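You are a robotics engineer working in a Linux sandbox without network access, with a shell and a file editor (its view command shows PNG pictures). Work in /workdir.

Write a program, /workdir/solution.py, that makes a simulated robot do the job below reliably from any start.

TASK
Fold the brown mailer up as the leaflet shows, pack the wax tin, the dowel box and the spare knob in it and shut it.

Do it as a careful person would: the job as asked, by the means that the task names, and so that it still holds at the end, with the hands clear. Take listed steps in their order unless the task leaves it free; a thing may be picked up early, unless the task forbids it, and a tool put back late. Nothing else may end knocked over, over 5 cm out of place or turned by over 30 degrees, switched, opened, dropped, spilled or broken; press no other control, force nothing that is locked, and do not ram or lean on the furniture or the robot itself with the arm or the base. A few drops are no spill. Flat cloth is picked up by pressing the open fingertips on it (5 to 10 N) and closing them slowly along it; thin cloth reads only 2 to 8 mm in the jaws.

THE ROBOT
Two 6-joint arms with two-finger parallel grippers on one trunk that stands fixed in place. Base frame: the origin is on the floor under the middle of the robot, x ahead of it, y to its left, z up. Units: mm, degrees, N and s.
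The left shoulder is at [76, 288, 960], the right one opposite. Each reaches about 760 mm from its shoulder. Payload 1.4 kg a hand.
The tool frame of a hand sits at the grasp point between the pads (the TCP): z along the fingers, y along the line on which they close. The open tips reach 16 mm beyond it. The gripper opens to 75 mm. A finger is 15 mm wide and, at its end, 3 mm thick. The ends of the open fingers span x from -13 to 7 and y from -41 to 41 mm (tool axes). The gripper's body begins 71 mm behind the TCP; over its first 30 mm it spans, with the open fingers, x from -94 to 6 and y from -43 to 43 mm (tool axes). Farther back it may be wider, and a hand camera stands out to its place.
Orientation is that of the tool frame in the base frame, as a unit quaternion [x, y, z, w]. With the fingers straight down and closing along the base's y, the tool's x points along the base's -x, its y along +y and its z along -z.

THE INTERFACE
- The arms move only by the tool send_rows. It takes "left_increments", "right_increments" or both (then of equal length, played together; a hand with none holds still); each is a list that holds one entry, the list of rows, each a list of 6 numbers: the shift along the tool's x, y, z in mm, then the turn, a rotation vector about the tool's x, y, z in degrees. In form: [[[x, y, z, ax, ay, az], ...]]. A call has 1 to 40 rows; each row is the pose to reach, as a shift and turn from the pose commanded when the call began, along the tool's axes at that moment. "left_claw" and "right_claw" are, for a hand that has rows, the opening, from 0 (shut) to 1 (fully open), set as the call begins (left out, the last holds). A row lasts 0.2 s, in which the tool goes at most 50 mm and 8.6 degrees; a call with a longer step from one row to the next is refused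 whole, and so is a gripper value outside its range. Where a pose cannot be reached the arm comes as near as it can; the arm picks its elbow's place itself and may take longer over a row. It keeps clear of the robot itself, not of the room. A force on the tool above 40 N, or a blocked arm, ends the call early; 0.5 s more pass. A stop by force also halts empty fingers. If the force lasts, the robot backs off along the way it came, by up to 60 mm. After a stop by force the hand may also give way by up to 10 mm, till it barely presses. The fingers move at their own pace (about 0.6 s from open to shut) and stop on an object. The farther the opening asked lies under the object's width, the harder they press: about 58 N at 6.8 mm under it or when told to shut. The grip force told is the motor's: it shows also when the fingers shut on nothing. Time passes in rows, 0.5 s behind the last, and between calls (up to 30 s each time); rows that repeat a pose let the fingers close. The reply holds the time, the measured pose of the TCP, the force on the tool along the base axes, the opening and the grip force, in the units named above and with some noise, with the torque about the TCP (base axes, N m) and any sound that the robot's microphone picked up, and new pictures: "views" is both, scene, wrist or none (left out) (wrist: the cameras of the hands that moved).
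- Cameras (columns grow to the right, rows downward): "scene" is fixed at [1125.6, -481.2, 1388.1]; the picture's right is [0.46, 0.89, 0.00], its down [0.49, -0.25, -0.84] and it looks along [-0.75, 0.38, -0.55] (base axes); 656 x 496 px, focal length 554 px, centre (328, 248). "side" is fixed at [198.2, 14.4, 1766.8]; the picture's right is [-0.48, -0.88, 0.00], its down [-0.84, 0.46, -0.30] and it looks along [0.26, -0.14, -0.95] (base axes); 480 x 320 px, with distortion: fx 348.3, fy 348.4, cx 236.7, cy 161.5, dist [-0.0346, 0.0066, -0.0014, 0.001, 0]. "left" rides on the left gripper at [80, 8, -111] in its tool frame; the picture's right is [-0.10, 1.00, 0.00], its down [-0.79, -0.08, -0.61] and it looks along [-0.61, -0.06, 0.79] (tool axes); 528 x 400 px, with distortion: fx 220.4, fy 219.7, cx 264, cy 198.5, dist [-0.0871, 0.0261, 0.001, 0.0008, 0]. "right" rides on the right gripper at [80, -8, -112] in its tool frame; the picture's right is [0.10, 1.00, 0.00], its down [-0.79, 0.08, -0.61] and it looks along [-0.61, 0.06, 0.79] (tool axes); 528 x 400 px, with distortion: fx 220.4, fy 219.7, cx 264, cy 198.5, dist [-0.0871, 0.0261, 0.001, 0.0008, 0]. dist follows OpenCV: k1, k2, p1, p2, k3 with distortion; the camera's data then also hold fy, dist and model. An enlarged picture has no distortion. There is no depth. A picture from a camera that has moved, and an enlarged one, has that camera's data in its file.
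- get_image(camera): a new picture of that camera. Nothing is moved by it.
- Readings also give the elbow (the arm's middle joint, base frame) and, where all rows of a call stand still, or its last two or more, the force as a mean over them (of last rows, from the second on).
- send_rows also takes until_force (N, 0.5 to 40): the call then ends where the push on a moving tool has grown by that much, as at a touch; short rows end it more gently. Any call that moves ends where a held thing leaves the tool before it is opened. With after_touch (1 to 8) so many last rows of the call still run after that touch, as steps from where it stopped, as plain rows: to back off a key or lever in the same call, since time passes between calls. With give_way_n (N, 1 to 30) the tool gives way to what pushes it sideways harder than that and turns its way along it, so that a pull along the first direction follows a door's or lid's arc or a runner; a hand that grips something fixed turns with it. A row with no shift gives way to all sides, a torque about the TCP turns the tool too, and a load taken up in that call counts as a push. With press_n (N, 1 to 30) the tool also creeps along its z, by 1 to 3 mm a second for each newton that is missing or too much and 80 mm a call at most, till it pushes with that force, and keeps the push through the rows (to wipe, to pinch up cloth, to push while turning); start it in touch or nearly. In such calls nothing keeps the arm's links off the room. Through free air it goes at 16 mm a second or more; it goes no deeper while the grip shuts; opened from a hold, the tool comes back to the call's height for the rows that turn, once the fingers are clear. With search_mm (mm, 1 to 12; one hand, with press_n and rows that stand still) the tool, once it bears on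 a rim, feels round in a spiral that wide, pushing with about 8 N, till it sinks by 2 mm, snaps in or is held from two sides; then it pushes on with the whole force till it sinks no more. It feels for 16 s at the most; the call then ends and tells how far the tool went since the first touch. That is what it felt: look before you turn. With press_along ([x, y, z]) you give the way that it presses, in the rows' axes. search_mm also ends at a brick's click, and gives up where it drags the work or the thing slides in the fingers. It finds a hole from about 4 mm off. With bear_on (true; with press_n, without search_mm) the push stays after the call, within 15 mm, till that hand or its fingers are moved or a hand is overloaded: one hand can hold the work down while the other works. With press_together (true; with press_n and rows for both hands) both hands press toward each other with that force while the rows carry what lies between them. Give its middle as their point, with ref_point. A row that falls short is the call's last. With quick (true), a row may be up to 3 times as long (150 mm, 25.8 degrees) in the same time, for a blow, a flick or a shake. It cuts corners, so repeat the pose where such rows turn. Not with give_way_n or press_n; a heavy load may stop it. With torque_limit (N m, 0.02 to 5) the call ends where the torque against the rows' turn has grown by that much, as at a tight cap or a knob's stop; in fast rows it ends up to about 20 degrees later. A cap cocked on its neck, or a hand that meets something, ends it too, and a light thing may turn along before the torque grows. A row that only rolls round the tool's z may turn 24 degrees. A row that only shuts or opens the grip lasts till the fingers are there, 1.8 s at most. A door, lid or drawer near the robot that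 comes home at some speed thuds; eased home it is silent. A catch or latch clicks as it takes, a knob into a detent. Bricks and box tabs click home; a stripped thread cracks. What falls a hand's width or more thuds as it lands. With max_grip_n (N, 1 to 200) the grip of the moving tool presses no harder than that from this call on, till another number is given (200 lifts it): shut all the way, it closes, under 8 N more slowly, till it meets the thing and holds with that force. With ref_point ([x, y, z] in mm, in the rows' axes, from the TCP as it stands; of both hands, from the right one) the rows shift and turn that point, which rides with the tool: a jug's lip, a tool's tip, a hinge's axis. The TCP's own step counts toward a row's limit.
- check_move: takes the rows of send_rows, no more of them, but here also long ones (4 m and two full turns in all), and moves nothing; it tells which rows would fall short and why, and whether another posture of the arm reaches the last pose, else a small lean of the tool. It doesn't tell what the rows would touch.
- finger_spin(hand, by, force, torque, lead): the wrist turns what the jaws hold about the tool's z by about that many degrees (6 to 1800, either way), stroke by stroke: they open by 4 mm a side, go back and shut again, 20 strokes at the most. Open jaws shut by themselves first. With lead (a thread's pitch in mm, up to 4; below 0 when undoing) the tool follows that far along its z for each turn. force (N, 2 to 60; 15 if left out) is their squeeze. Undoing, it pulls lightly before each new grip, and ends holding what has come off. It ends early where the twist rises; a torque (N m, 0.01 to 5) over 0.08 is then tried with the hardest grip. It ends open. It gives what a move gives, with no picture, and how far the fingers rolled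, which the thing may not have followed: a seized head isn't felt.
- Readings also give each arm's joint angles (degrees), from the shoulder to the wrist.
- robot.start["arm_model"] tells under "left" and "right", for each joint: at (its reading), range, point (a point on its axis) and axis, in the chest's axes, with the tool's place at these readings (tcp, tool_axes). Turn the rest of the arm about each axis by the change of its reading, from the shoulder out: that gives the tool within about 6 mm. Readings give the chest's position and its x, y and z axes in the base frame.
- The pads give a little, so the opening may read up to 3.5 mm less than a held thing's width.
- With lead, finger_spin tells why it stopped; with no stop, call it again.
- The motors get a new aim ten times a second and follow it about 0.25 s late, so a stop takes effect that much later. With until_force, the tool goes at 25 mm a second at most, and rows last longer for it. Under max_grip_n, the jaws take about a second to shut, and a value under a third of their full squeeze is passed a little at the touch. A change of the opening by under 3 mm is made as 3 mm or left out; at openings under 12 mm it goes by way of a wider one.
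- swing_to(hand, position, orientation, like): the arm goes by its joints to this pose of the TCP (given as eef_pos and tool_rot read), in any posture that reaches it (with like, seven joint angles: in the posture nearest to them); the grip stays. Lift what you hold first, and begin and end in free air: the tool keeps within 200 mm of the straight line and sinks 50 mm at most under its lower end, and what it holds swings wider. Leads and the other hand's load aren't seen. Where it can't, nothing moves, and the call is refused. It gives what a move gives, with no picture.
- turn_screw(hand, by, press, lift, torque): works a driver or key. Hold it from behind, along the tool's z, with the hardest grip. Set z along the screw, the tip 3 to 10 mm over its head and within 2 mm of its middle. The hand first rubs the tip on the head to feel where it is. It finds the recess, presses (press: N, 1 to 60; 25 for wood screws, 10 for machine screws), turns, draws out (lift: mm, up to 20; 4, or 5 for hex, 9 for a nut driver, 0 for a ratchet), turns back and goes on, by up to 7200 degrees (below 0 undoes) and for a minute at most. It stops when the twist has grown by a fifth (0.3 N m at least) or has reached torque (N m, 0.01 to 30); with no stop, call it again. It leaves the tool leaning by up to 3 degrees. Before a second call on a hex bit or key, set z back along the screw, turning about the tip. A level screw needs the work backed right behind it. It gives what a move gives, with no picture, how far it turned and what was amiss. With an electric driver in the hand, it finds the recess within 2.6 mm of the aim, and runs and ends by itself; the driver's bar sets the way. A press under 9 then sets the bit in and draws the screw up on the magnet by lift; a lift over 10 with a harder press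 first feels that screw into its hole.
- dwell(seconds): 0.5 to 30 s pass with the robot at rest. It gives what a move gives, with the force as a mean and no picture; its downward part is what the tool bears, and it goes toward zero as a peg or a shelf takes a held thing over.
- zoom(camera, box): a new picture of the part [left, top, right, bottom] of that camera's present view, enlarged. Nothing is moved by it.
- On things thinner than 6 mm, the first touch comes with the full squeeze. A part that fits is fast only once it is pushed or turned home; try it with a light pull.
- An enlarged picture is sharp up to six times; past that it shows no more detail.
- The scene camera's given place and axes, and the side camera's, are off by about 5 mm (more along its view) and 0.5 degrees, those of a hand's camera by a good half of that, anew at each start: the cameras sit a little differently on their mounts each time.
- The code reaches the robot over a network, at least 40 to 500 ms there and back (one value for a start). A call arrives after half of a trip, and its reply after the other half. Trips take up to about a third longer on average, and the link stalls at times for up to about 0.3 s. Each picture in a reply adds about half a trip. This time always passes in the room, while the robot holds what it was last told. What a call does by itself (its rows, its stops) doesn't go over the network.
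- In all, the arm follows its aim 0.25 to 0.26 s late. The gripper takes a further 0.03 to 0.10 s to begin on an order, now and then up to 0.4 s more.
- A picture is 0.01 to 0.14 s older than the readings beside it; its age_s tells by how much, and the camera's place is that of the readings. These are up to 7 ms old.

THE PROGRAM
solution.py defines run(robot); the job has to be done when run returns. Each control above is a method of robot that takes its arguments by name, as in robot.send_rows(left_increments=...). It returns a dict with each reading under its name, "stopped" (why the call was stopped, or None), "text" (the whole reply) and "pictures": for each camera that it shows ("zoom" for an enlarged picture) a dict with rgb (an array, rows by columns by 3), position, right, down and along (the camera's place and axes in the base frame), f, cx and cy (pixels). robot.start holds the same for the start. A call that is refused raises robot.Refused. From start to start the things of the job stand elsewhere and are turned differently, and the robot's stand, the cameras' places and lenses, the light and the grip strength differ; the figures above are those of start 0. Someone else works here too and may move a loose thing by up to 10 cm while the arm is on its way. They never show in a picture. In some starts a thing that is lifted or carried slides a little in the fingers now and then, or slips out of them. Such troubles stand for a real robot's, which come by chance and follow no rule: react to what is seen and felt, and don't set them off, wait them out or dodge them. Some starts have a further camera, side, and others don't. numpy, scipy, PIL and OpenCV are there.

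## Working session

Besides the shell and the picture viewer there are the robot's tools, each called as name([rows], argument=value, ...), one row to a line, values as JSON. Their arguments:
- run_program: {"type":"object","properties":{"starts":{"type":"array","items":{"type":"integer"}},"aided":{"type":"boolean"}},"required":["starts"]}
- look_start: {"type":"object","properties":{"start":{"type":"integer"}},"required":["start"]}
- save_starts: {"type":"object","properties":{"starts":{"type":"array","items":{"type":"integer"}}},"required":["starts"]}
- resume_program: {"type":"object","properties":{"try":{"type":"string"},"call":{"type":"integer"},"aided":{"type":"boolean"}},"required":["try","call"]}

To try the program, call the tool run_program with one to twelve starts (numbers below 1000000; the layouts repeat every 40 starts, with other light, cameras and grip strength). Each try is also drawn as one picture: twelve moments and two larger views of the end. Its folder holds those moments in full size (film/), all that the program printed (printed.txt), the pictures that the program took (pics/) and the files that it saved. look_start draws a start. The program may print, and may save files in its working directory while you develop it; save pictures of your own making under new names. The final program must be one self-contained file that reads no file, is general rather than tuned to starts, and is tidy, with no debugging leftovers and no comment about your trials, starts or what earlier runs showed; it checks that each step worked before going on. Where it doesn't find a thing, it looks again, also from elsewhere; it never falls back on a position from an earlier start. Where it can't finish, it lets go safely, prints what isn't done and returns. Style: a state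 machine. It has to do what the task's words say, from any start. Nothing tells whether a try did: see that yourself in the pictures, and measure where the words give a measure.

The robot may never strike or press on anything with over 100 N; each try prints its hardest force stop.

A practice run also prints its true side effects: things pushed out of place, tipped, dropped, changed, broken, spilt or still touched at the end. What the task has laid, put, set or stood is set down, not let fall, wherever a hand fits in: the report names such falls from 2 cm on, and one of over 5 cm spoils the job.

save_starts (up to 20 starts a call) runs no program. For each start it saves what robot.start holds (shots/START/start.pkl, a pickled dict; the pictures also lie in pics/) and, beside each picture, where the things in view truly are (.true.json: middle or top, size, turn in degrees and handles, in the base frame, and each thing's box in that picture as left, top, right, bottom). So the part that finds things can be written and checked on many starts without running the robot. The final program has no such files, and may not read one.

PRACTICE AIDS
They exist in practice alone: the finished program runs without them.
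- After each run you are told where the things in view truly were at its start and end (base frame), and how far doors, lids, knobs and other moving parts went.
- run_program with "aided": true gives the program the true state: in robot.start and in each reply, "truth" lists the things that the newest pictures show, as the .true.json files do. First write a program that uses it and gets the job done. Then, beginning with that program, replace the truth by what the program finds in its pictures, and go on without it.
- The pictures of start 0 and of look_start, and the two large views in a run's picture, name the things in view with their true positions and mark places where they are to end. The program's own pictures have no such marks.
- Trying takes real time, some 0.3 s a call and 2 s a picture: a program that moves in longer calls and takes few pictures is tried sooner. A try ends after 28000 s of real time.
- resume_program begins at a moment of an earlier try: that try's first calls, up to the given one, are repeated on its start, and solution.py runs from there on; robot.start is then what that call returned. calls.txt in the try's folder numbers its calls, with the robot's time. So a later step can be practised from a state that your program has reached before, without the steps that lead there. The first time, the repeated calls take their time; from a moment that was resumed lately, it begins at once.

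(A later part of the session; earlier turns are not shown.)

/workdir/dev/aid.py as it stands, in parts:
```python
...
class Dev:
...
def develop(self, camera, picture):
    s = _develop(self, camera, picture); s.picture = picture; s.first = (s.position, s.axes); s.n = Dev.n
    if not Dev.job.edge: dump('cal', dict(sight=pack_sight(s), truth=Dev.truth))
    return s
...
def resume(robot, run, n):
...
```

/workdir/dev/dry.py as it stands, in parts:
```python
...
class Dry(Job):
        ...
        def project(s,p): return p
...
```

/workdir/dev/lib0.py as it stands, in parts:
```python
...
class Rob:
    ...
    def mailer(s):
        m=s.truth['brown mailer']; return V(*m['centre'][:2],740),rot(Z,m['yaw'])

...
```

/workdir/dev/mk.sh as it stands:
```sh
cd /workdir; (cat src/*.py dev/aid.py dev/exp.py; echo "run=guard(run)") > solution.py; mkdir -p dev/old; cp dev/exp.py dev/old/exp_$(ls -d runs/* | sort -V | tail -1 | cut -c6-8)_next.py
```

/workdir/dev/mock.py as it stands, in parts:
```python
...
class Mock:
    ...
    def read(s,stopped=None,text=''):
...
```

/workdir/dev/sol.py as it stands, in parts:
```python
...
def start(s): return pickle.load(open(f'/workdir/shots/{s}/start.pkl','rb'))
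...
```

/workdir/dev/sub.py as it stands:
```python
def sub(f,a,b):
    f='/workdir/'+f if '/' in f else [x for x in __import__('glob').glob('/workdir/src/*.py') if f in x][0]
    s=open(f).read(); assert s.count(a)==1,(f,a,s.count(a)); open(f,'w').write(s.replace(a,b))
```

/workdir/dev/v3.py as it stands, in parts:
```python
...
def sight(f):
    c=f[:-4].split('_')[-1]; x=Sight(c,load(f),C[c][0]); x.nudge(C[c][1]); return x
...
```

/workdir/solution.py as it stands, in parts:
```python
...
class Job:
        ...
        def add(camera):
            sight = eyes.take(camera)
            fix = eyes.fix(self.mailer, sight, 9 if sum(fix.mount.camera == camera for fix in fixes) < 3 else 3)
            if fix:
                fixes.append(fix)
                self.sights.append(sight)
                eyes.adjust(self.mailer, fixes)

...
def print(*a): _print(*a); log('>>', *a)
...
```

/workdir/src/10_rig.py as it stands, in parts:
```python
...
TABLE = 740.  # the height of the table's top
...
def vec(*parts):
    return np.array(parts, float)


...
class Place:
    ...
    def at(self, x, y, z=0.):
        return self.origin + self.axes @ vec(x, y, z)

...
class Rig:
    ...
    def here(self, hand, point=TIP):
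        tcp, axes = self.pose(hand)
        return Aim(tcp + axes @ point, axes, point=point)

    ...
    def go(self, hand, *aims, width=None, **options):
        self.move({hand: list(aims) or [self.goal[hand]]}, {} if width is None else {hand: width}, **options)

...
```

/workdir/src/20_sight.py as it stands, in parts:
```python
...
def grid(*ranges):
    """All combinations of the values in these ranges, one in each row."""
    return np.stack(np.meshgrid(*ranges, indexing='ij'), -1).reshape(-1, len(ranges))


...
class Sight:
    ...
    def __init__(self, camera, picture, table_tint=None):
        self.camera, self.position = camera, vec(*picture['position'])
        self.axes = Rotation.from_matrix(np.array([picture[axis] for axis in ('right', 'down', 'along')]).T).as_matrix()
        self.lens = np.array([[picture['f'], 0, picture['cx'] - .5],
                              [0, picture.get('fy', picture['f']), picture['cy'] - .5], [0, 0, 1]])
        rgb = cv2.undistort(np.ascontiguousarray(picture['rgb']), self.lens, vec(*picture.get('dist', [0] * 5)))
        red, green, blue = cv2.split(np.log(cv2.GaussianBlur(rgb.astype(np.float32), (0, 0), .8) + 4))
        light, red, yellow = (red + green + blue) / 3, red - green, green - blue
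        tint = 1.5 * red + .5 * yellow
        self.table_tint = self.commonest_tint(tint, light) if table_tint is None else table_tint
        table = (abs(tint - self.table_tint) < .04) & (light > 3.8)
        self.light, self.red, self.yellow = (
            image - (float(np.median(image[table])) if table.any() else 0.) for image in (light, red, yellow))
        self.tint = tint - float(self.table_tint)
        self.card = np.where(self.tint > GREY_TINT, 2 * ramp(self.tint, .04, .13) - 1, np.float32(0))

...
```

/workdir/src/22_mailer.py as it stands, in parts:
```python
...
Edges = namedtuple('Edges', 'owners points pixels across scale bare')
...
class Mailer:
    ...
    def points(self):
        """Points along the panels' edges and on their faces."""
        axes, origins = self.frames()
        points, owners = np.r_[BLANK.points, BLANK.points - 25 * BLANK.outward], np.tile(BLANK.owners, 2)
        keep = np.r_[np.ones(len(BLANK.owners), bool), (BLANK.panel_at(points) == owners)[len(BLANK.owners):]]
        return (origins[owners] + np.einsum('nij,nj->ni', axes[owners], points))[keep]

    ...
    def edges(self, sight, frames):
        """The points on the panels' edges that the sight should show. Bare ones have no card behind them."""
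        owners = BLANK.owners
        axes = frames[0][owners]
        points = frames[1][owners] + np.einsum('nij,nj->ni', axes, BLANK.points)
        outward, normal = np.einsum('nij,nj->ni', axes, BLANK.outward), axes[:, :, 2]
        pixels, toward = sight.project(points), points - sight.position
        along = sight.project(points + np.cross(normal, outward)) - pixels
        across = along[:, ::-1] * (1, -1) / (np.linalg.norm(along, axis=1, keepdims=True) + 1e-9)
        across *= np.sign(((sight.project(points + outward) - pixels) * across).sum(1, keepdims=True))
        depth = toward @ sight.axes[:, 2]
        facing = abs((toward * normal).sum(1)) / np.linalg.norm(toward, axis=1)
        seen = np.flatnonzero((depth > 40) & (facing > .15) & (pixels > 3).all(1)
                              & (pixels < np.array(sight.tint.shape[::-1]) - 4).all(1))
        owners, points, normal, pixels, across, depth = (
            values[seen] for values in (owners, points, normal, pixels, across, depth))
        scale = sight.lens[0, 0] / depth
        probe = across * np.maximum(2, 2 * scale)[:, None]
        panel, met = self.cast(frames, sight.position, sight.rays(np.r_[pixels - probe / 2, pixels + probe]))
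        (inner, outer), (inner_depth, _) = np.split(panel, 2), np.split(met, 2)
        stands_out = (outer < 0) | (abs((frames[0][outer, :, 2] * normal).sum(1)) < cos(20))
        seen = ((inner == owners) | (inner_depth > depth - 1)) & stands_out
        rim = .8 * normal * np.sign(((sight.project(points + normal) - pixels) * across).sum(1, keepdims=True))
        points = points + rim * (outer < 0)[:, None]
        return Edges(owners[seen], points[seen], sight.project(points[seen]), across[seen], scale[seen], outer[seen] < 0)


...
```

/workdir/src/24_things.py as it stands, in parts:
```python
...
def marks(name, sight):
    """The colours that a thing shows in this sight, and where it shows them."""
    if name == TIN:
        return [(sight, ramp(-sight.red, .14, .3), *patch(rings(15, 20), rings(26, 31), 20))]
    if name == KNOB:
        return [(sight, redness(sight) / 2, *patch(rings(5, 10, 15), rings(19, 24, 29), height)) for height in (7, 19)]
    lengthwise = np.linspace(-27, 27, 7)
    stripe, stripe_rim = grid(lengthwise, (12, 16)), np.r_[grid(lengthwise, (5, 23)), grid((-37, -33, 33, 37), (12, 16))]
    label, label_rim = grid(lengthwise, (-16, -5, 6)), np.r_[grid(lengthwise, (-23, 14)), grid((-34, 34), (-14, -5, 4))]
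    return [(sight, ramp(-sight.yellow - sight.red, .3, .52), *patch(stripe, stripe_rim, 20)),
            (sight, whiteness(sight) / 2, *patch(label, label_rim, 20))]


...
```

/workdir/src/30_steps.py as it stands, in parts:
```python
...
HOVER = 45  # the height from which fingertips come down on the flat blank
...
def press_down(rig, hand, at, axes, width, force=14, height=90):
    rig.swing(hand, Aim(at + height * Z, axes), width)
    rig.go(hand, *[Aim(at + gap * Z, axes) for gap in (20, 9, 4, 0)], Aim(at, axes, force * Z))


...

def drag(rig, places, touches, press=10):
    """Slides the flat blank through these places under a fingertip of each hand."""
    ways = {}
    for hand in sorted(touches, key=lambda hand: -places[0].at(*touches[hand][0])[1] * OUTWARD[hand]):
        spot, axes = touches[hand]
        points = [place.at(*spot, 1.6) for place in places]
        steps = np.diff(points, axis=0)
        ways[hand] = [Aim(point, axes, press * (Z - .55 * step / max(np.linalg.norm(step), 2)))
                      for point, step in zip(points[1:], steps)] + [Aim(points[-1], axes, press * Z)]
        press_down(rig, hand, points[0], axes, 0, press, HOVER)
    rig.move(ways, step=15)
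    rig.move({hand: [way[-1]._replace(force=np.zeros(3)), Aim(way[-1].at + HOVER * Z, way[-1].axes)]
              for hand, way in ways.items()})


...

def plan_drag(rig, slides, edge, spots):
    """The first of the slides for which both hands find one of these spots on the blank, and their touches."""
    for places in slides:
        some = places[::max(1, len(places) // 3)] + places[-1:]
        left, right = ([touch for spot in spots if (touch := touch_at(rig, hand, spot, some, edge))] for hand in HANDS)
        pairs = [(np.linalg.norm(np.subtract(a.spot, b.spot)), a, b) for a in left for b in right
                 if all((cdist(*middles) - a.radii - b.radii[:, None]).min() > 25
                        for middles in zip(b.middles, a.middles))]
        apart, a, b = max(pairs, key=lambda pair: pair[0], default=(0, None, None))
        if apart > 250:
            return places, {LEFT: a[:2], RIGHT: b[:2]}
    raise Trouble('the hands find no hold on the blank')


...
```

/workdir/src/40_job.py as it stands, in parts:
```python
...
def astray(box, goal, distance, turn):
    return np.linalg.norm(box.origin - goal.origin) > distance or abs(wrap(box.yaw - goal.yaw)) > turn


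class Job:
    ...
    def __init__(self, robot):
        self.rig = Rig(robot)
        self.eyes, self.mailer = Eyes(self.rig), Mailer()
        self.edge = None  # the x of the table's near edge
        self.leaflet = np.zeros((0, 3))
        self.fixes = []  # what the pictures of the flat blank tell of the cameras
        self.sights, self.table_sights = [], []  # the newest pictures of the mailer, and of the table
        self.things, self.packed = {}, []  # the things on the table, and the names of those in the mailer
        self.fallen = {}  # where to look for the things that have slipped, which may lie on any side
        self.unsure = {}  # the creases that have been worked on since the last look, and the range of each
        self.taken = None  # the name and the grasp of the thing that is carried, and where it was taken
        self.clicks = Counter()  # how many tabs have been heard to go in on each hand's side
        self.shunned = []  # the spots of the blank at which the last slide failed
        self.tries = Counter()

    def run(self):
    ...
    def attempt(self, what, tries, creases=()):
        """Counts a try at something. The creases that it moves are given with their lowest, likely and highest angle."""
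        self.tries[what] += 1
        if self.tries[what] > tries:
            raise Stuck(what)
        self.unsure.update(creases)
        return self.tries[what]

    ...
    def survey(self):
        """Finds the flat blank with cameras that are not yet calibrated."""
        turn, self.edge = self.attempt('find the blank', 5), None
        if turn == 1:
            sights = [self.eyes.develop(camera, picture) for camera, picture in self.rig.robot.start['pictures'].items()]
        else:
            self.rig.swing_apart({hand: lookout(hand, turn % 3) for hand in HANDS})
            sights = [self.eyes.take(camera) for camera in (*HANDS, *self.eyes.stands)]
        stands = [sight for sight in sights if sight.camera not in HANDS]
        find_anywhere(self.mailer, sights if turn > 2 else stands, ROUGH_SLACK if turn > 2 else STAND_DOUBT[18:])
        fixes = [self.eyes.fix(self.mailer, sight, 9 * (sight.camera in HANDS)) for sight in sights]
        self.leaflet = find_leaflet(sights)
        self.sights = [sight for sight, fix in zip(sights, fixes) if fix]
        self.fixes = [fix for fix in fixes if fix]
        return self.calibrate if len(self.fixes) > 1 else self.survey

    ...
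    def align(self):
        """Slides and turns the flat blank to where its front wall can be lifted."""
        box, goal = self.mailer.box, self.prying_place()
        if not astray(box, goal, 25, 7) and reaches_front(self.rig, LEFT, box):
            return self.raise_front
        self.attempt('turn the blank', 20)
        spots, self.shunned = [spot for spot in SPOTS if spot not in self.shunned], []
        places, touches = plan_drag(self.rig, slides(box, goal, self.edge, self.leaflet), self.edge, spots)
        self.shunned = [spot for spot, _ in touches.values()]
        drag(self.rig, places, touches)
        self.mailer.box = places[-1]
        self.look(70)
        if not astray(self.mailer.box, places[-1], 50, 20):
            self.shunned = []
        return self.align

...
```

```bash
cd /workdir/dev; cat sub.py; cat > /tmp/e1.py <<'E'
from sub import sub
sub('20_', """        self.camera, self.position = camera, vec(*picture['position'])
""", """        self.camera, self.position = camera, vec(*picture['position'])
        self.mount = None  # what carried the camera, for its calibration
""")
sub('22_', """        return Edges(owners[seen], points[seen], sight.project(points[seen]), across[seen], scale[seen], outer[seen] < 0)
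""", """        points = points[seen]
        return Edges(owners[seen], points, sight.project(points), across[seen], scale[seen], outer[seen] < 0)
""")
sub('24_', """    stripe, stripe_rim = grid(lengthwise, (12, 16)), np.r_[grid(lengthwise, (5, 23)), grid((-37, -33, 33, 37), (12, 16))]
    label, label_rim = grid(lengthwise, (-16, -5, 6)), np.r_[grid(lengthwise, (-23, 14)), grid((-34, 34), (-14, -5, 4))]
""", """    stripe, label = grid(lengthwise, (12, 16)), grid(lengthwise, (-16, -5, 6))
    stripe_rim = np.r_[grid(lengthwise, (5, 23)), grid((-37, -33, 33, 37), (12, 16))]
    label_rim = np.r_[grid(lengthwise, (-23, 14)), grid((-34, 34), (-14, -5, 4))]
""")
sub('30_', """def plan_drag(rig, slides, edge, spots):
    \"\"\"The first of the slides for which both hands find one of these spots on the blank, and their touches.\"\"\"
    for places in slides:
""", """def plan_drag(rig, choices, edge, spots):
    \"\"\"The first of these slides for which both hands find one of the spots on the blank, and their touches.\"\"\"
    for places in choices:
""")
sub('30_', "def drag(rig, places, touches, press=10):", "def drag(rig, places, touches, press):")
sub('40_', """        \"\"\"Counts a try at something. The creases that it moves are given with their lowest, likely and highest angle.\"\"\"
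""", """        \"\"\"Counts a try at something. The creases that it moves come with their lowest, likely and highest angle.\"\"\"
""")
sub('40_', """            sights = [self.eyes.develop(camera, picture) for camera, picture in self.rig.robot.start['pictures'].items()]
""", """            sights = [self.eyes.develop(*shot) for shot in self.rig.robot.start['pictures'].items()]
""")
sub('40_', """        self.shunned = []  # the spots of the blank at which the last slide failed
""", """        self.shunned = []  # the spots of the blank at which the last slide failed
        self.press = 10  # how hard the fingertips press on the blank to slide it
""")
sub('40_', "self.attempt('turn the blank', 20)", "self.attempt('turn the blank', 30)")
sub('40_', """        drag(self.rig, places, touches)
""", """        drag(self.rig, places, touches, self.press)
""")
sub('40_', """        if not astray(self.mailer.box, places[-1], 50, 20):
            self.shunned = []
""", """        if astray(self.mailer.box, places[-1], 50, 20):
            self.press = min(self.press + 4, 18)
        else:
            self.shunned = []
""")
E
PYTHONPATH=. python /tmp/e1.py; cd ..; awk 'length>120{print FILENAME": "FNR": "length}' src/*.py
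cat > dev/exp.py <<'E'
def run(robot):
    Dev.override = False
    Dev.stop = 'raise_back'
    resume(robot, '093_start76', 170).run()
E
sh dev/mk.sh; python -m pyflakes --version 2>&1 | head -1; grep -c . runs/093_start76/calls.txt; sed -n 168,172p runs/093_start76/calls.txt | cut -c1-150
```

```text
def sub(f,a,b):
    f='/workdir/'+f if '/' in f else [x for x in __import__('glob').glob('/workdir/src/*.py') if f in x][0]
    s=open(f).read(); assert s.count(a)==1,(f,a,s.count(a)); open(f,'w').write(s.replace(a,b))
python3.13: No module named pyflakes
735
168 267.5 s zoom
169 267.9 s zoom
170 268.2 s zoom
171 273.7 s send_rows
172 275.6 s send_rows
```

resume_program(try="093_start76", call=170, aided=true)

```text
start 76: the program ran to its end; ended at 873 s after 325 calls; force stops 0; side effects: none; picture: runs/094_start76/film.png
truly, at the start (base frame, mm): brown mailer middle [274.0, -25.0, 741.0], turned -109.0 degrees; wax tin middle [357.0, 249.0, 750.0], turned -128.0 degrees; brown mailer inside top [278.0, -26.0, 742.0], turned -109.0 degrees; dowel box middle [391.0, -312.0, 750.0], turned -53.0 degrees; spare knob middle [511.0, -321.0, 751.0], turned -44.0 degrees; brown mailer left outer wall middle [314.0, 91.0, 741.0], turned to 0.0 degrees (shut 90.0, open 0.0); brown mailer front wall middle [196.0, 2.0, 741.0], turned to 0.0 degrees (shut 90.0, open 0.0); brown mailer left front ear middle [235.0, 113.0, 741.0], turned to -0.0 degrees (shut 90.0, open 0.0); brown mailer left wall top middle [323.0, 119.0, 741.0], turned to 0.0 degrees (shut 90.0, open 0.0); brown mailer back wall middle [353.0, -52.0, 741.0], turned to -0.0 degrees (shut 90.0, open 0.0); brown mailer left back ear middle [389.0, 60.0, 741.0], turned to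 0.0 degrees (shut 90.0, open 0.0); brown mailer left inner wall middle [333.0, 146.0, 741.0], turned to 0.0 degrees (shut 90.0, open 0.0); brown mailer right back ear middle [313.0, -163.0, 741.0], turned to 0.0 degrees (shut 90.0, open 0.0); brown mailer right outer wall middle [234.0, -141.0, 741.0], turned to 0.0 degrees (shut 90.0, open 0.0); brown mailer right wall top middle [225.0, -169.0, 741.0], turned to 0.0 degrees (shut 90.0, open 0.0); brown mailer right inner wall middle [215.0, -196.0, 741.0], turned to 0.0 degrees (shut 90.0, open 0.0)
truly, at the end (base frame, mm): brown mailer middle [345.0, 85.0, 741.0], turned 98.0 degrees; wax tin middle [391.0, 445.0, 750.0], turned -91.0 degrees; brown mailer inside top [341.0, 85.0, 742.0], turned 98.0 degrees; dowel box middle [494.0, -491.0, 750.0], turned -59.0 degrees; spare knob middle [394.0, -429.0, 751.0], turned -44.0 degrees; brown mailer right front ear middle [394.0, 211.0, 764.0], turned to 0.0 degrees (shut 90.0, open 0.0); brown mailer right outer wall middle [328.0, 207.0, 741.0], turned to 0.1 degrees (shut 90.0, open 0.0); brown mailer right wall top middle [324.0, 236.0, 741.0], turned to -0.0 degrees (shut 90.0, open 0.0); brown mailer right back ear middle [248.0, 191.0, 741.0], turned to 0.1 degrees (shut 90.0, open 0.0); brown mailer right inner wall middle [320.0, 265.0, 741.0], turned to 0.0 degrees (shut 90.0, open 0.0); brown mailer left inner wall middle [370.0, -94.0, 741.0], turned to 0.0 degrees (shut 90.0, open 0.0); brown mailer front wall middle [411.0, 95.0, 766.0], turned to 67.2 degrees (shut 90.0, open 0.0); brown mailer left wall top middle [366.0, -65.0, 741.0], turned to -0.0 degrees (shut 90.0, open 0.0); brown mailer left back ear middle [281.0, -43.0, 741.0], turned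 to 0.3 degrees (shut 90.0, open 0.0); brown mailer back wall middle [263.0, 74.0, 741.0], turned to -0.0 degrees (shut 90.0, open 0.0); brown mailer left outer wall middle [362.0, -36.0, 741.0], turned to 0.3 degrees (shut 90.0, open 0.0)
truly, parts that move: brown mailer left outer wall turns from 90 (shut) to 0 (open) degrees: 0 at the start, -0.3 to 0.3 on the way, 0.3 at the end; brown mailer front wall turns from 90 (shut) to 0 (open) degrees: 0 at the start, -0.6 to 122.7 on the way, 67.2 at the end; brown mailer left front ear turns from 90 (shut) to 0 (open) degrees: -0 at the start, -0 to 0.3 on the way, 0.1 at the end; brown mailer left wall top turns from 90 (shut) to 0 (open) degrees: 0 at the start, -0.4 to 0.1 on the way, -0 at the end; brown mailer back wall turns from 90 (shut) to 0 (open) degrees: -0 at the start, -0.1 to -0 on the way, -0 at the end; brown mailer left back ear turns from 90 (shut) to 0 (open) degrees: 0 at the start, 0 to 0.3 on the way, 0.3 at the end; brown mailer left inner wall turns from 90 (shut) to 0 (open) degrees: 0 at the start, 0 to 0.4 on the way, 0 at the end; brown mailer right back ear turns from 90 (shut) to 0 (open) degrees: 0 at the start, 0 to 0.1 on the way, 0.1 at the end
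Could not go on (dev stop at raise_back 493). Not done: folding the mailer, packing the spare knob, packing the wax tin, packing the dowel box, shutting the lid.
```

```bash
cd /workdir; grep -E 'LOOK|drag.move r w0 e\[ ?-?[0-9]+ .*F|drag.move l|>>' runs/094_start76/log.txt | awk '/drag.move/{c++; if(c%2==0) next} {print}' | cut -c1-140
```

```text
  . 175 drag.move r w0 e[ 8 -1 -1] F[2 1 8] l w0 e[ 8 -2 -2] F[ 2 -1  2] 
LOOK 5 n182 t290 q-0.72 237,-4,-132.7 d[ 40.4  32.8 -15.8] (0s)
LOOK 6 n188 t294 q0.77 197,-36,-117.4 d[ 0.2  0.7 -0.5] (0s)
  . 193 drag.move r w0 e[13  5 -1] F[ 3  1 13] l w0 e[28 -6 -2] F[5 0 7] 
LOOK 7 n200 t319 q0.69 276,23,-119.0 d[ 0.7  0.5 -0.1] rfe~-4 (0s)
  . 205 drag.move l w0 e[ 17 -10  -2] F[ 0 -1 11] r w0 e[-8  2 -1] F[-2  0 12] 
LOOK 8 n212 t342 q0.69 293,82,-157.0 d[ 0.6  0.2 -0. ] rfe=0-4 (0s)
  . 217 drag.move l w0 e[18 -7 -2] F[ 0  0 14] r w0 e[-3  4 -1] F[-1  1 13] 
LOOK 9 n224 t364 q0.87 347,121,152.7 d[ 1.3  0.5 -0.3] (0s)
  . 229 drag.move l w0 e[ 3 -2 -4] F[-2  2  6] r w0 e[ 0 -4 -2] F[ 2  1 12] 
LOOK 10 n236 t387 q0.82 318,83,133.0 d[ 1.2  0.  -0.1] (0s)
  . 241 drag.move l w0 e[ 6  3 -2] F[1 0 4] r w0 e[ 8  0 -2] F[ 5  3 11] 
LOOK 11 n248 t409 q0.84 377,91,135.9 d[ 1.6  0.  -0.2] (0s)
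  . 253 drag.move l w0 e[-3 -1 -2] F[ 1  0 -1] r w0 e[-2 -8 -1] F[ 3  1 16] 
LOOK 12 n260 t434 q0.79 327,59,127.6 d[ 1.4  0.2 -0.5] (0s)
  . 265 drag.move l w0 e[-1  1 -3] F[1 1 4] r w0 e[19  5 -2] F[ 4  1 11] 
LOOK 13 n272 t456 q0.66 359,66,134.5 d[ 1.   0.1 -0.6] (0s)
  . 277 drag.move l w0 e[33 -7 -4] F[3 1 4] r w0 e[ -7 -14  -2] F[ 0 -3 18] 
LOOK 14 n284 t480 q0.79 343,61,122.4 d[ 0.1  0.5 -0.7] (0s)
  . 289 drag.move l w0 e[41 -7 -4] F[ 4 -1  9] r w0 e[33 16 -3] F[ 5  3 15] 
LOOK 15 n296 t503 q0.89 409,85,126.7 d[ 1.  -0.  -0.4] (0s)
  . 301 drag.move l w0 e[33 -4 -4] F[5 1 7] r w0 e[-17 -14  -2] F[ 0 -1 22] 
LOOK 16 n308 t527 q0.81 356,73,116.7 d[ 0.1  0.2 -0.4] (0s)
  . 313 drag.move l w0 e[48 -6 -3] F[8 1 8] r w0 e[ 6 11 -3] F[ 0  1 15] 
LOOK 17 n320 t548 q0.75 368,111,112.9 d[ 0.9 -0.2 -0.1] tf~-3 (0s)
  . 325 drag.move l w0 e[29 -8 -3] F[ 2 -1  6] r w0 e[ -2 -14  -3] F[-2 -5  9] 
LOOK 18 n332 t570 q0.76 374,88,110.7 d[ 1.1  0.  -0.4] (0s)
  . 337 drag.move l w0 e[28 -7 -3] F[4 0 5] r w0 e[ 9 10 -3] F[-1  0 13] 
LOOK 19 n344 t593 q0.76 376,97,112.9 d[ 1.2 -0.5 -0.2] (0s)
  . 349 drag.move l w0 e[30 -7 -3] F[4 0 6] r w0 e[-25 -14  -2] F[-6 -4 11] 
LOOK 20 n356 t615 q0.75 369,89,109.4 d[ 1.1 -0.6 -0.6] lid~-3 (0s)
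  . 361 drag.move l w0 e[41 -4 -2] F[ 5  0 12] r w0 e[30 18 -3] F[ 2  1 12] 
LOOK 21 n368 t638 q0.80 400,113,108.3 d[ 1.8  0.3 -0.8] lid=0-3 (0s)
  . 373 drag.move l w0 e[36 -6 -4] F[ 5 -1  6] r w0 e[-26 -21  -3] F[-1 -1 21] 
LOOK 22 n380 t659 q0.76 368,90,109.3 d[ 1.   0.4 -0.7] (0s)
  . 385 drag.move l w0 e[38 -6 -4] F[5 1 5] r w0 e[32 18 -3] F[ 1  2 12] 
LOOK 23 n392 t681 q0.79 382,98,114.6 d[ 0.7  0.4 -0.4] (0s)
  . 397 drag.move l w0 e[40 -5 -2] F[ 4 -1 10] r w0 e[-30 -20  -2] F[-2 -1 20] 
LOOK 24 n404 t703 q0.74 400,98,98.5 d[ 0.7 -0.1 -0.5] (0s)
LOOK 25 n419 t730 q0.75 399,97,98.8 d[ 1.5  0.2 -0.2] fw~3 (1s)
LOOK 26 n434 t756 q0.62 397,97,99.0 d[ 1.3  0.4 -0.1] fw~9 (1s)
LOOK 27 n449 t784 q0.63 384,93,99.2 d[1.4 0.2 0.1] fw~11 (1s)
LOOK 28 n466 t813 q0.65 368,91,98.4 d[ 1.4  1.  -0.6] fw~20 (1s)
LOOK 29 n479 t840 q0.74 348,86,97.8 d[ 0.8 -0.5 -0.3] fw=39-4 (1s)
LOOK 30 n493 t868 q0.75 342,86,97.7 d[ 0.9 -0.3 -0.4] fw=67-2 (1s)
>> Could not go on (dev stop at raise_back 493). Not done: folding the mailer, packing the spare knob, packing the wax tin, packing the dowe
```

```bash
cd /workdir/dev; cat > /tmp/e2.py <<'E'
from sub import sub
sub('40_', """        self.press = 10  # how hard the fingertips press on the blank to slide it
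""", "")
sub('40_', """        drag(self.rig, places, touches, self.press)
""", """        drag(self.rig, places, touches)
""")
sub('40_', """        if astray(self.mailer.box, places[-1], 50, 20):
            self.press = min(self.press + 4, 18)
        else:
            self.shunned = []
""", """        if not astray(self.mailer.box, places[-1], 50, 20):
            self.shunned = []
""")
sub('30_', "def drag(rig, places, touches, press):", '''def feel_height(rig, hand):
    """Moves the aim to the height at which the pressing fingertip rests, so that it presses as hard as is meant."""
    for _ in range(2):
        aim = rig.goal[hand]
        rig.go(hand, aim._replace(at=aim.at + np.clip(rig.here(hand).at[2] - aim.at[2], -2.5, 2.5) * Z), hold=1)
    return rig.goal[hand].at[2] - TABLE


def drag(rig, places, touches, press=9):''')
sub('30_', """        points = [place.at(*spot, 1.6) for place in places]
""", """        press_down(rig, hand, places[0].at(*spot, 1.6), axes, 0, press, HOVER)
        height = feel_height(rig, hand)
        points = [place.at(*spot, height) for place in places]
""")
sub('30_', """        press_down(rig, hand, points[0], axes, 0, press, HOVER)
""", "")
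E
PYTHONPATH=. python /tmp/e2.py; cd ..; sh dev/mk.sh
```

```text
(no output)
```

resume_program(try="093_start76", call=170, aided=true)

```text
start 76: the program ran to its end; ended at 499 s after 125 calls; force stops 0; side effects: none; picture: runs/095_start76/film.png
truly, at the start (base frame, mm): brown mailer middle [274.0, -25.0, 741.0], turned -109.0 degrees; wax tin middle [357.0, 249.0, 750.0], turned -128.0 degrees; brown mailer inside top [278.0, -26.0, 742.0], turned -109.0 degrees; dowel box middle [391.0, -312.0, 750.0], turned -53.0 degrees; spare knob middle [511.0, -321.0, 751.0], turned -44.0 degrees; brown mailer left outer wall middle [314.0, 91.0, 741.0], turned to 0.0 degrees (shut 90.0, open 0.0); brown mailer front wall middle [196.0, 2.0, 741.0], turned to 0.0 degrees (shut 90.0, open 0.0); brown mailer left front ear middle [235.0, 113.0, 741.0], turned to -0.0 degrees (shut 90.0, open 0.0); brown mailer left wall top middle [323.0, 119.0, 741.0], turned to 0.0 degrees (shut 90.0, open 0.0); brown mailer back wall middle [353.0, -52.0, 741.0], turned to -0.0 degrees (shut 90.0, open 0.0); brown mailer left back ear middle [389.0, 60.0, 741.0], turned to 0.0 degrees (shut 90.0, open 0.0); brown mailer left inner wall middle [333.0, 146.0, 741.0], turned to 0.0 degrees (shut 90.0, open 0.0); brown mailer right back ear middle [313.0, -163.0, 741.0], turned to 0.0 degrees (shut 90.0, open 0.0); brown mailer right outer wall middle [234.0, -141.0, 741.0], turned to 0.0 degrees (shut 90.0, open 0.0); brown mailer right wall top middle [225.0, -169.0, 741.0], turned to 0.0 degrees (shut 90.0, open 0.0); brown mailer right inner wall middle [215.0, -196.0, 741.0], turned to 0.0 degrees (shut 90.0, open 0.0)
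truly, at the end (base frame, mm): brown mailer middle [365.0, 91.0, 741.0], turned 102.0 degrees; wax tin middle [391.0, 445.0, 750.0], turned -91.0 degrees; brown mailer inside top [361.0, 90.0, 742.0], turned 102.0 degrees; dowel box middle [494.0, -491.0, 750.0], turned -59.0 degrees; spare knob middle [394.0, -429.0, 751.0], turned -44.0 degrees; brown mailer right front ear middle [402.0, 219.0, 766.0], turned to -1.3 degrees (shut 90.0, open 0.0); brown mailer right back ear middle [261.0, 189.0, 741.0], turned to 0.0 degrees (shut 90.0, open 0.0); brown mailer right outer wall middle [340.0, 211.0, 741.0], turned to 0.0 degrees (shut 90.0, open 0.0); brown mailer right wall top middle [334.0, 240.0, 741.0], turned to -0.1 degrees (shut 90.0, open 0.0); brown mailer right inner wall middle [328.0, 268.0, 741.0], turned to 0.1 degrees (shut 90.0, open 0.0); brown mailer front wall middle [426.0, 103.0, 767.0], turned to 76.4 degrees (shut 90.0, open 0.0); brown mailer left back ear middle [309.0, -41.0, 741.0], turned to 0.1 degrees (shut 90.0, open 0.0); brown mailer left inner wall middle [401.0, -87.0, 741.0], turned to 0.0 degrees (shut 90.0, open 0.0); brown mailer right lid wing middle [179.0, 162.0, 741.0], turned to 0.0 degrees (shut 90.0, open 0.0); brown mailer back wall middle [283.0, 74.0, 741.0], turned to -0.0 degrees (shut 90.0, open 0.0); brown mailer left lid wing middle [223.0, -49.0, 741.0], turned to 0.0 degrees (shut 90.0, open 0.0)
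truly, parts that move: brown mailer left outer wall turns from 90 (shut) to 0 (open) degrees: 0 at the start, -0.1 to 0.2 on the way, 0 at the end; brown mailer front wall turns from 90 (shut) to 0 (open) degrees: 0 at the start, 0 to 140.2 on the way, 76.4 at the end; brown mailer left front ear turns from 90 (shut) to 0 (open) degrees: -0 at the start, -2.9 to -0 on the way, -1.3 at the end; brown mailer left wall top turns from 90 (shut) to 0 (open) degrees: 0 at the start, -0.2 to 0 on the way, -0 at the end; brown mailer back wall turns from 90 (shut) to 0 (open) degrees: -0 at the start, -0.1 to -0 on the way, -0 at the end; brown mailer left back ear turns from 90 (shut) to 0 (open) degrees: 0 at the start, 0 to 0.2 on the way, 0.1 at the end; brown mailer left inner wall turns from 90 (shut) to 0 (open) degrees: 0 at the start, 0 to 0.2 on the way, 0 at the end; brown mailer right back ear turns from 90 (shut) to 0 (open) degrees: 0 at the start, 0 to 0.1 on the way, 0 at the end
Could not go on (dev stop at raise_back 293). Not done: folding the mailer, packing the spare knob, packing the wax tin, packing the dowel box, shutting the lid.
```

```bash
cd /workdir; grep -E 'LOOK|drag.move r w0 e\[ ?-?[0-9]+ .*F|drag.move l|>>' runs/095_start76/log.txt | awk '/drag.move/{c++; if(c%2==0) next} {print}' | cut -c1-140; head -12 runs/095_start76/log.txt
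```

```text
  . 179 drag.move r w0 e[4 0 0] F[ 1 -1 10] l w0 e[ 5 -3  0] F[ 1  0 11] 
LOOK 5 n186 t295 q0.68 294,65,-156.2 d[ 0.5  0.5 -0.3] (0s)
  . 195 drag.move l w0 e[6 0 1] F[ 2  0 11] r w0 e[ 8 -2  1] F[ 1  0 12] 
LOOK 6 n202 t325 q0.84 356,111,155.9 d[ 1.5  0.  -0.2] (0s)
  . 211 drag.move l w0 e[9 0 1] F[ 3 -1 12] r w0 e[ 4 -1  1] F[3 0 9] 
LOOK 7 n218 t353 q0.88 422,96,117.9 d[ 1.2  0.2 -0.1] (0s)
  . 227 drag.move l w0 e[ 2 -4  0] F[ 0 -1 12] r w0 e[-1 -2  0] F[ 1  0 10] 
LOOK 8 n234 t381 q0.87 413,106,103.1 d[1.9 0.6 0. ] (0s)
LOOK 9 n249 t407 q0.70 410,105,103.3 d[1.9 1.1 0.2] fw~9 tf~-3 (1s)
LOOK 10 n266 t437 q0.52 393,101,102.5 d[ 1.2  1.2 -0.6] fw~20 (1s)
LOOK 11 n279 t464 q0.72 370,96,102.4 d[1.1 0.4 0.3] fw~27 (2s)
LOOK 12 n293 t493 q0.75 362,91,101.6 d[ 0.7 -0.8 -0.5] fw=76-1 (2s)
>> Could not go on (dev stop at raise_back 293). Not done: folding the mailer, packing the spare knob, packing the wax tin, packing the dowe
  . 171 drag.press_down r w0 e[-1  0  0] F[-2 -1  0] 
  . 172 drag.press_down r w0 e[-1  1 -1] F[-2  0  6] 
  . 173 feel_heigh.go r w0 e[0 1 0] F[-1  0  8] 
  . 174 feel_heigh.go r w0 e[0 1 0] F[-2  1  8] 
  . 175 drag.press_down l w0 e[ 0  0 -1] F[0 0 0] 
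  . 176 drag.press_down l w0 e[-1  1 -2] F[0 0 3] 
  . 177 feel_heigh.go l w0 e[-2  1 -1] F[0 0 7] 
  . 178 feel_heigh.go l w0 e[-2  1  0] F[-1  0  9] 
  . 179 drag.move r w0 e[4 0 0] F[ 1 -1 10] l w0 e[ 5 -3  0] F[ 1  0 11] 
  . 180 drag.move r w0 e[ 0 -3 -1] F[ 2  1 -1] l w0 e[-1  0 -1] F[ 1 -1  0] 
LOOK 5 n186 t295 q0.68 294,65,-156.2 d[ 0.5  0.5 -0.3] (0s)
STATE align 170..186 t295 real39
```

```bash
cd /workdir/dev; cat > /tmp/e3.py <<'E'
from sub import sub
sub('40_', """        self.tries = Counter()
""", """        self.tries = Counter()
        self.setbacks = Trouble, robot.Refused, ValueError  # the last comes from a fit or plan with nothing to go on
""")
sub('40_', "except (Trouble, self.rig.robot.Refused) as trouble:", "except self.setbacks as trouble:")
sub('40_', "with suppress(Trouble, rig.robot.Refused):", "with suppress(*self.setbacks):")
sub('40_', "with suppress(Trouble, self.rig.robot.Refused):", "with suppress(*self.setbacks):")
E
PYTHONPATH=. python /tmp/e3.py; cd ..; awk 'length>120{print FILENAME": "FNR": "length}' src/*.py; cat src/*.py > solution.py; python - <<'E'
import ast,re,builtins
s=open('/workdir/solution.py').read(); t=ast.parse(s)
names=set()
for n in ast.walk(t):
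    if isinstance(n,(ast.FunctionDef,ast.ClassDef)): names.add(n.name)
for n in t.body:
    if isinstance(n,ast.Assign):
        for x in ast.walk(n):
            if isinstance(x,ast.Name) and isinstance(x.ctx,ast.Store): names.add(x.id)
    if isinstance(n,(ast.Import,ast.ImportFrom)):
        for a in n.names: names.add(a.asname or a.name)
print('unused:',[n for n in names if len(re.findall(r'\b'+n+r'\b',s))<2])
import solution; print('imports ok', len(s.splitlines()))
E
tar cf dev/bak/src_ctx16a.tar src
```

```text
unused: ['__getitem__', '__setitem__']
imports ok 2297
```

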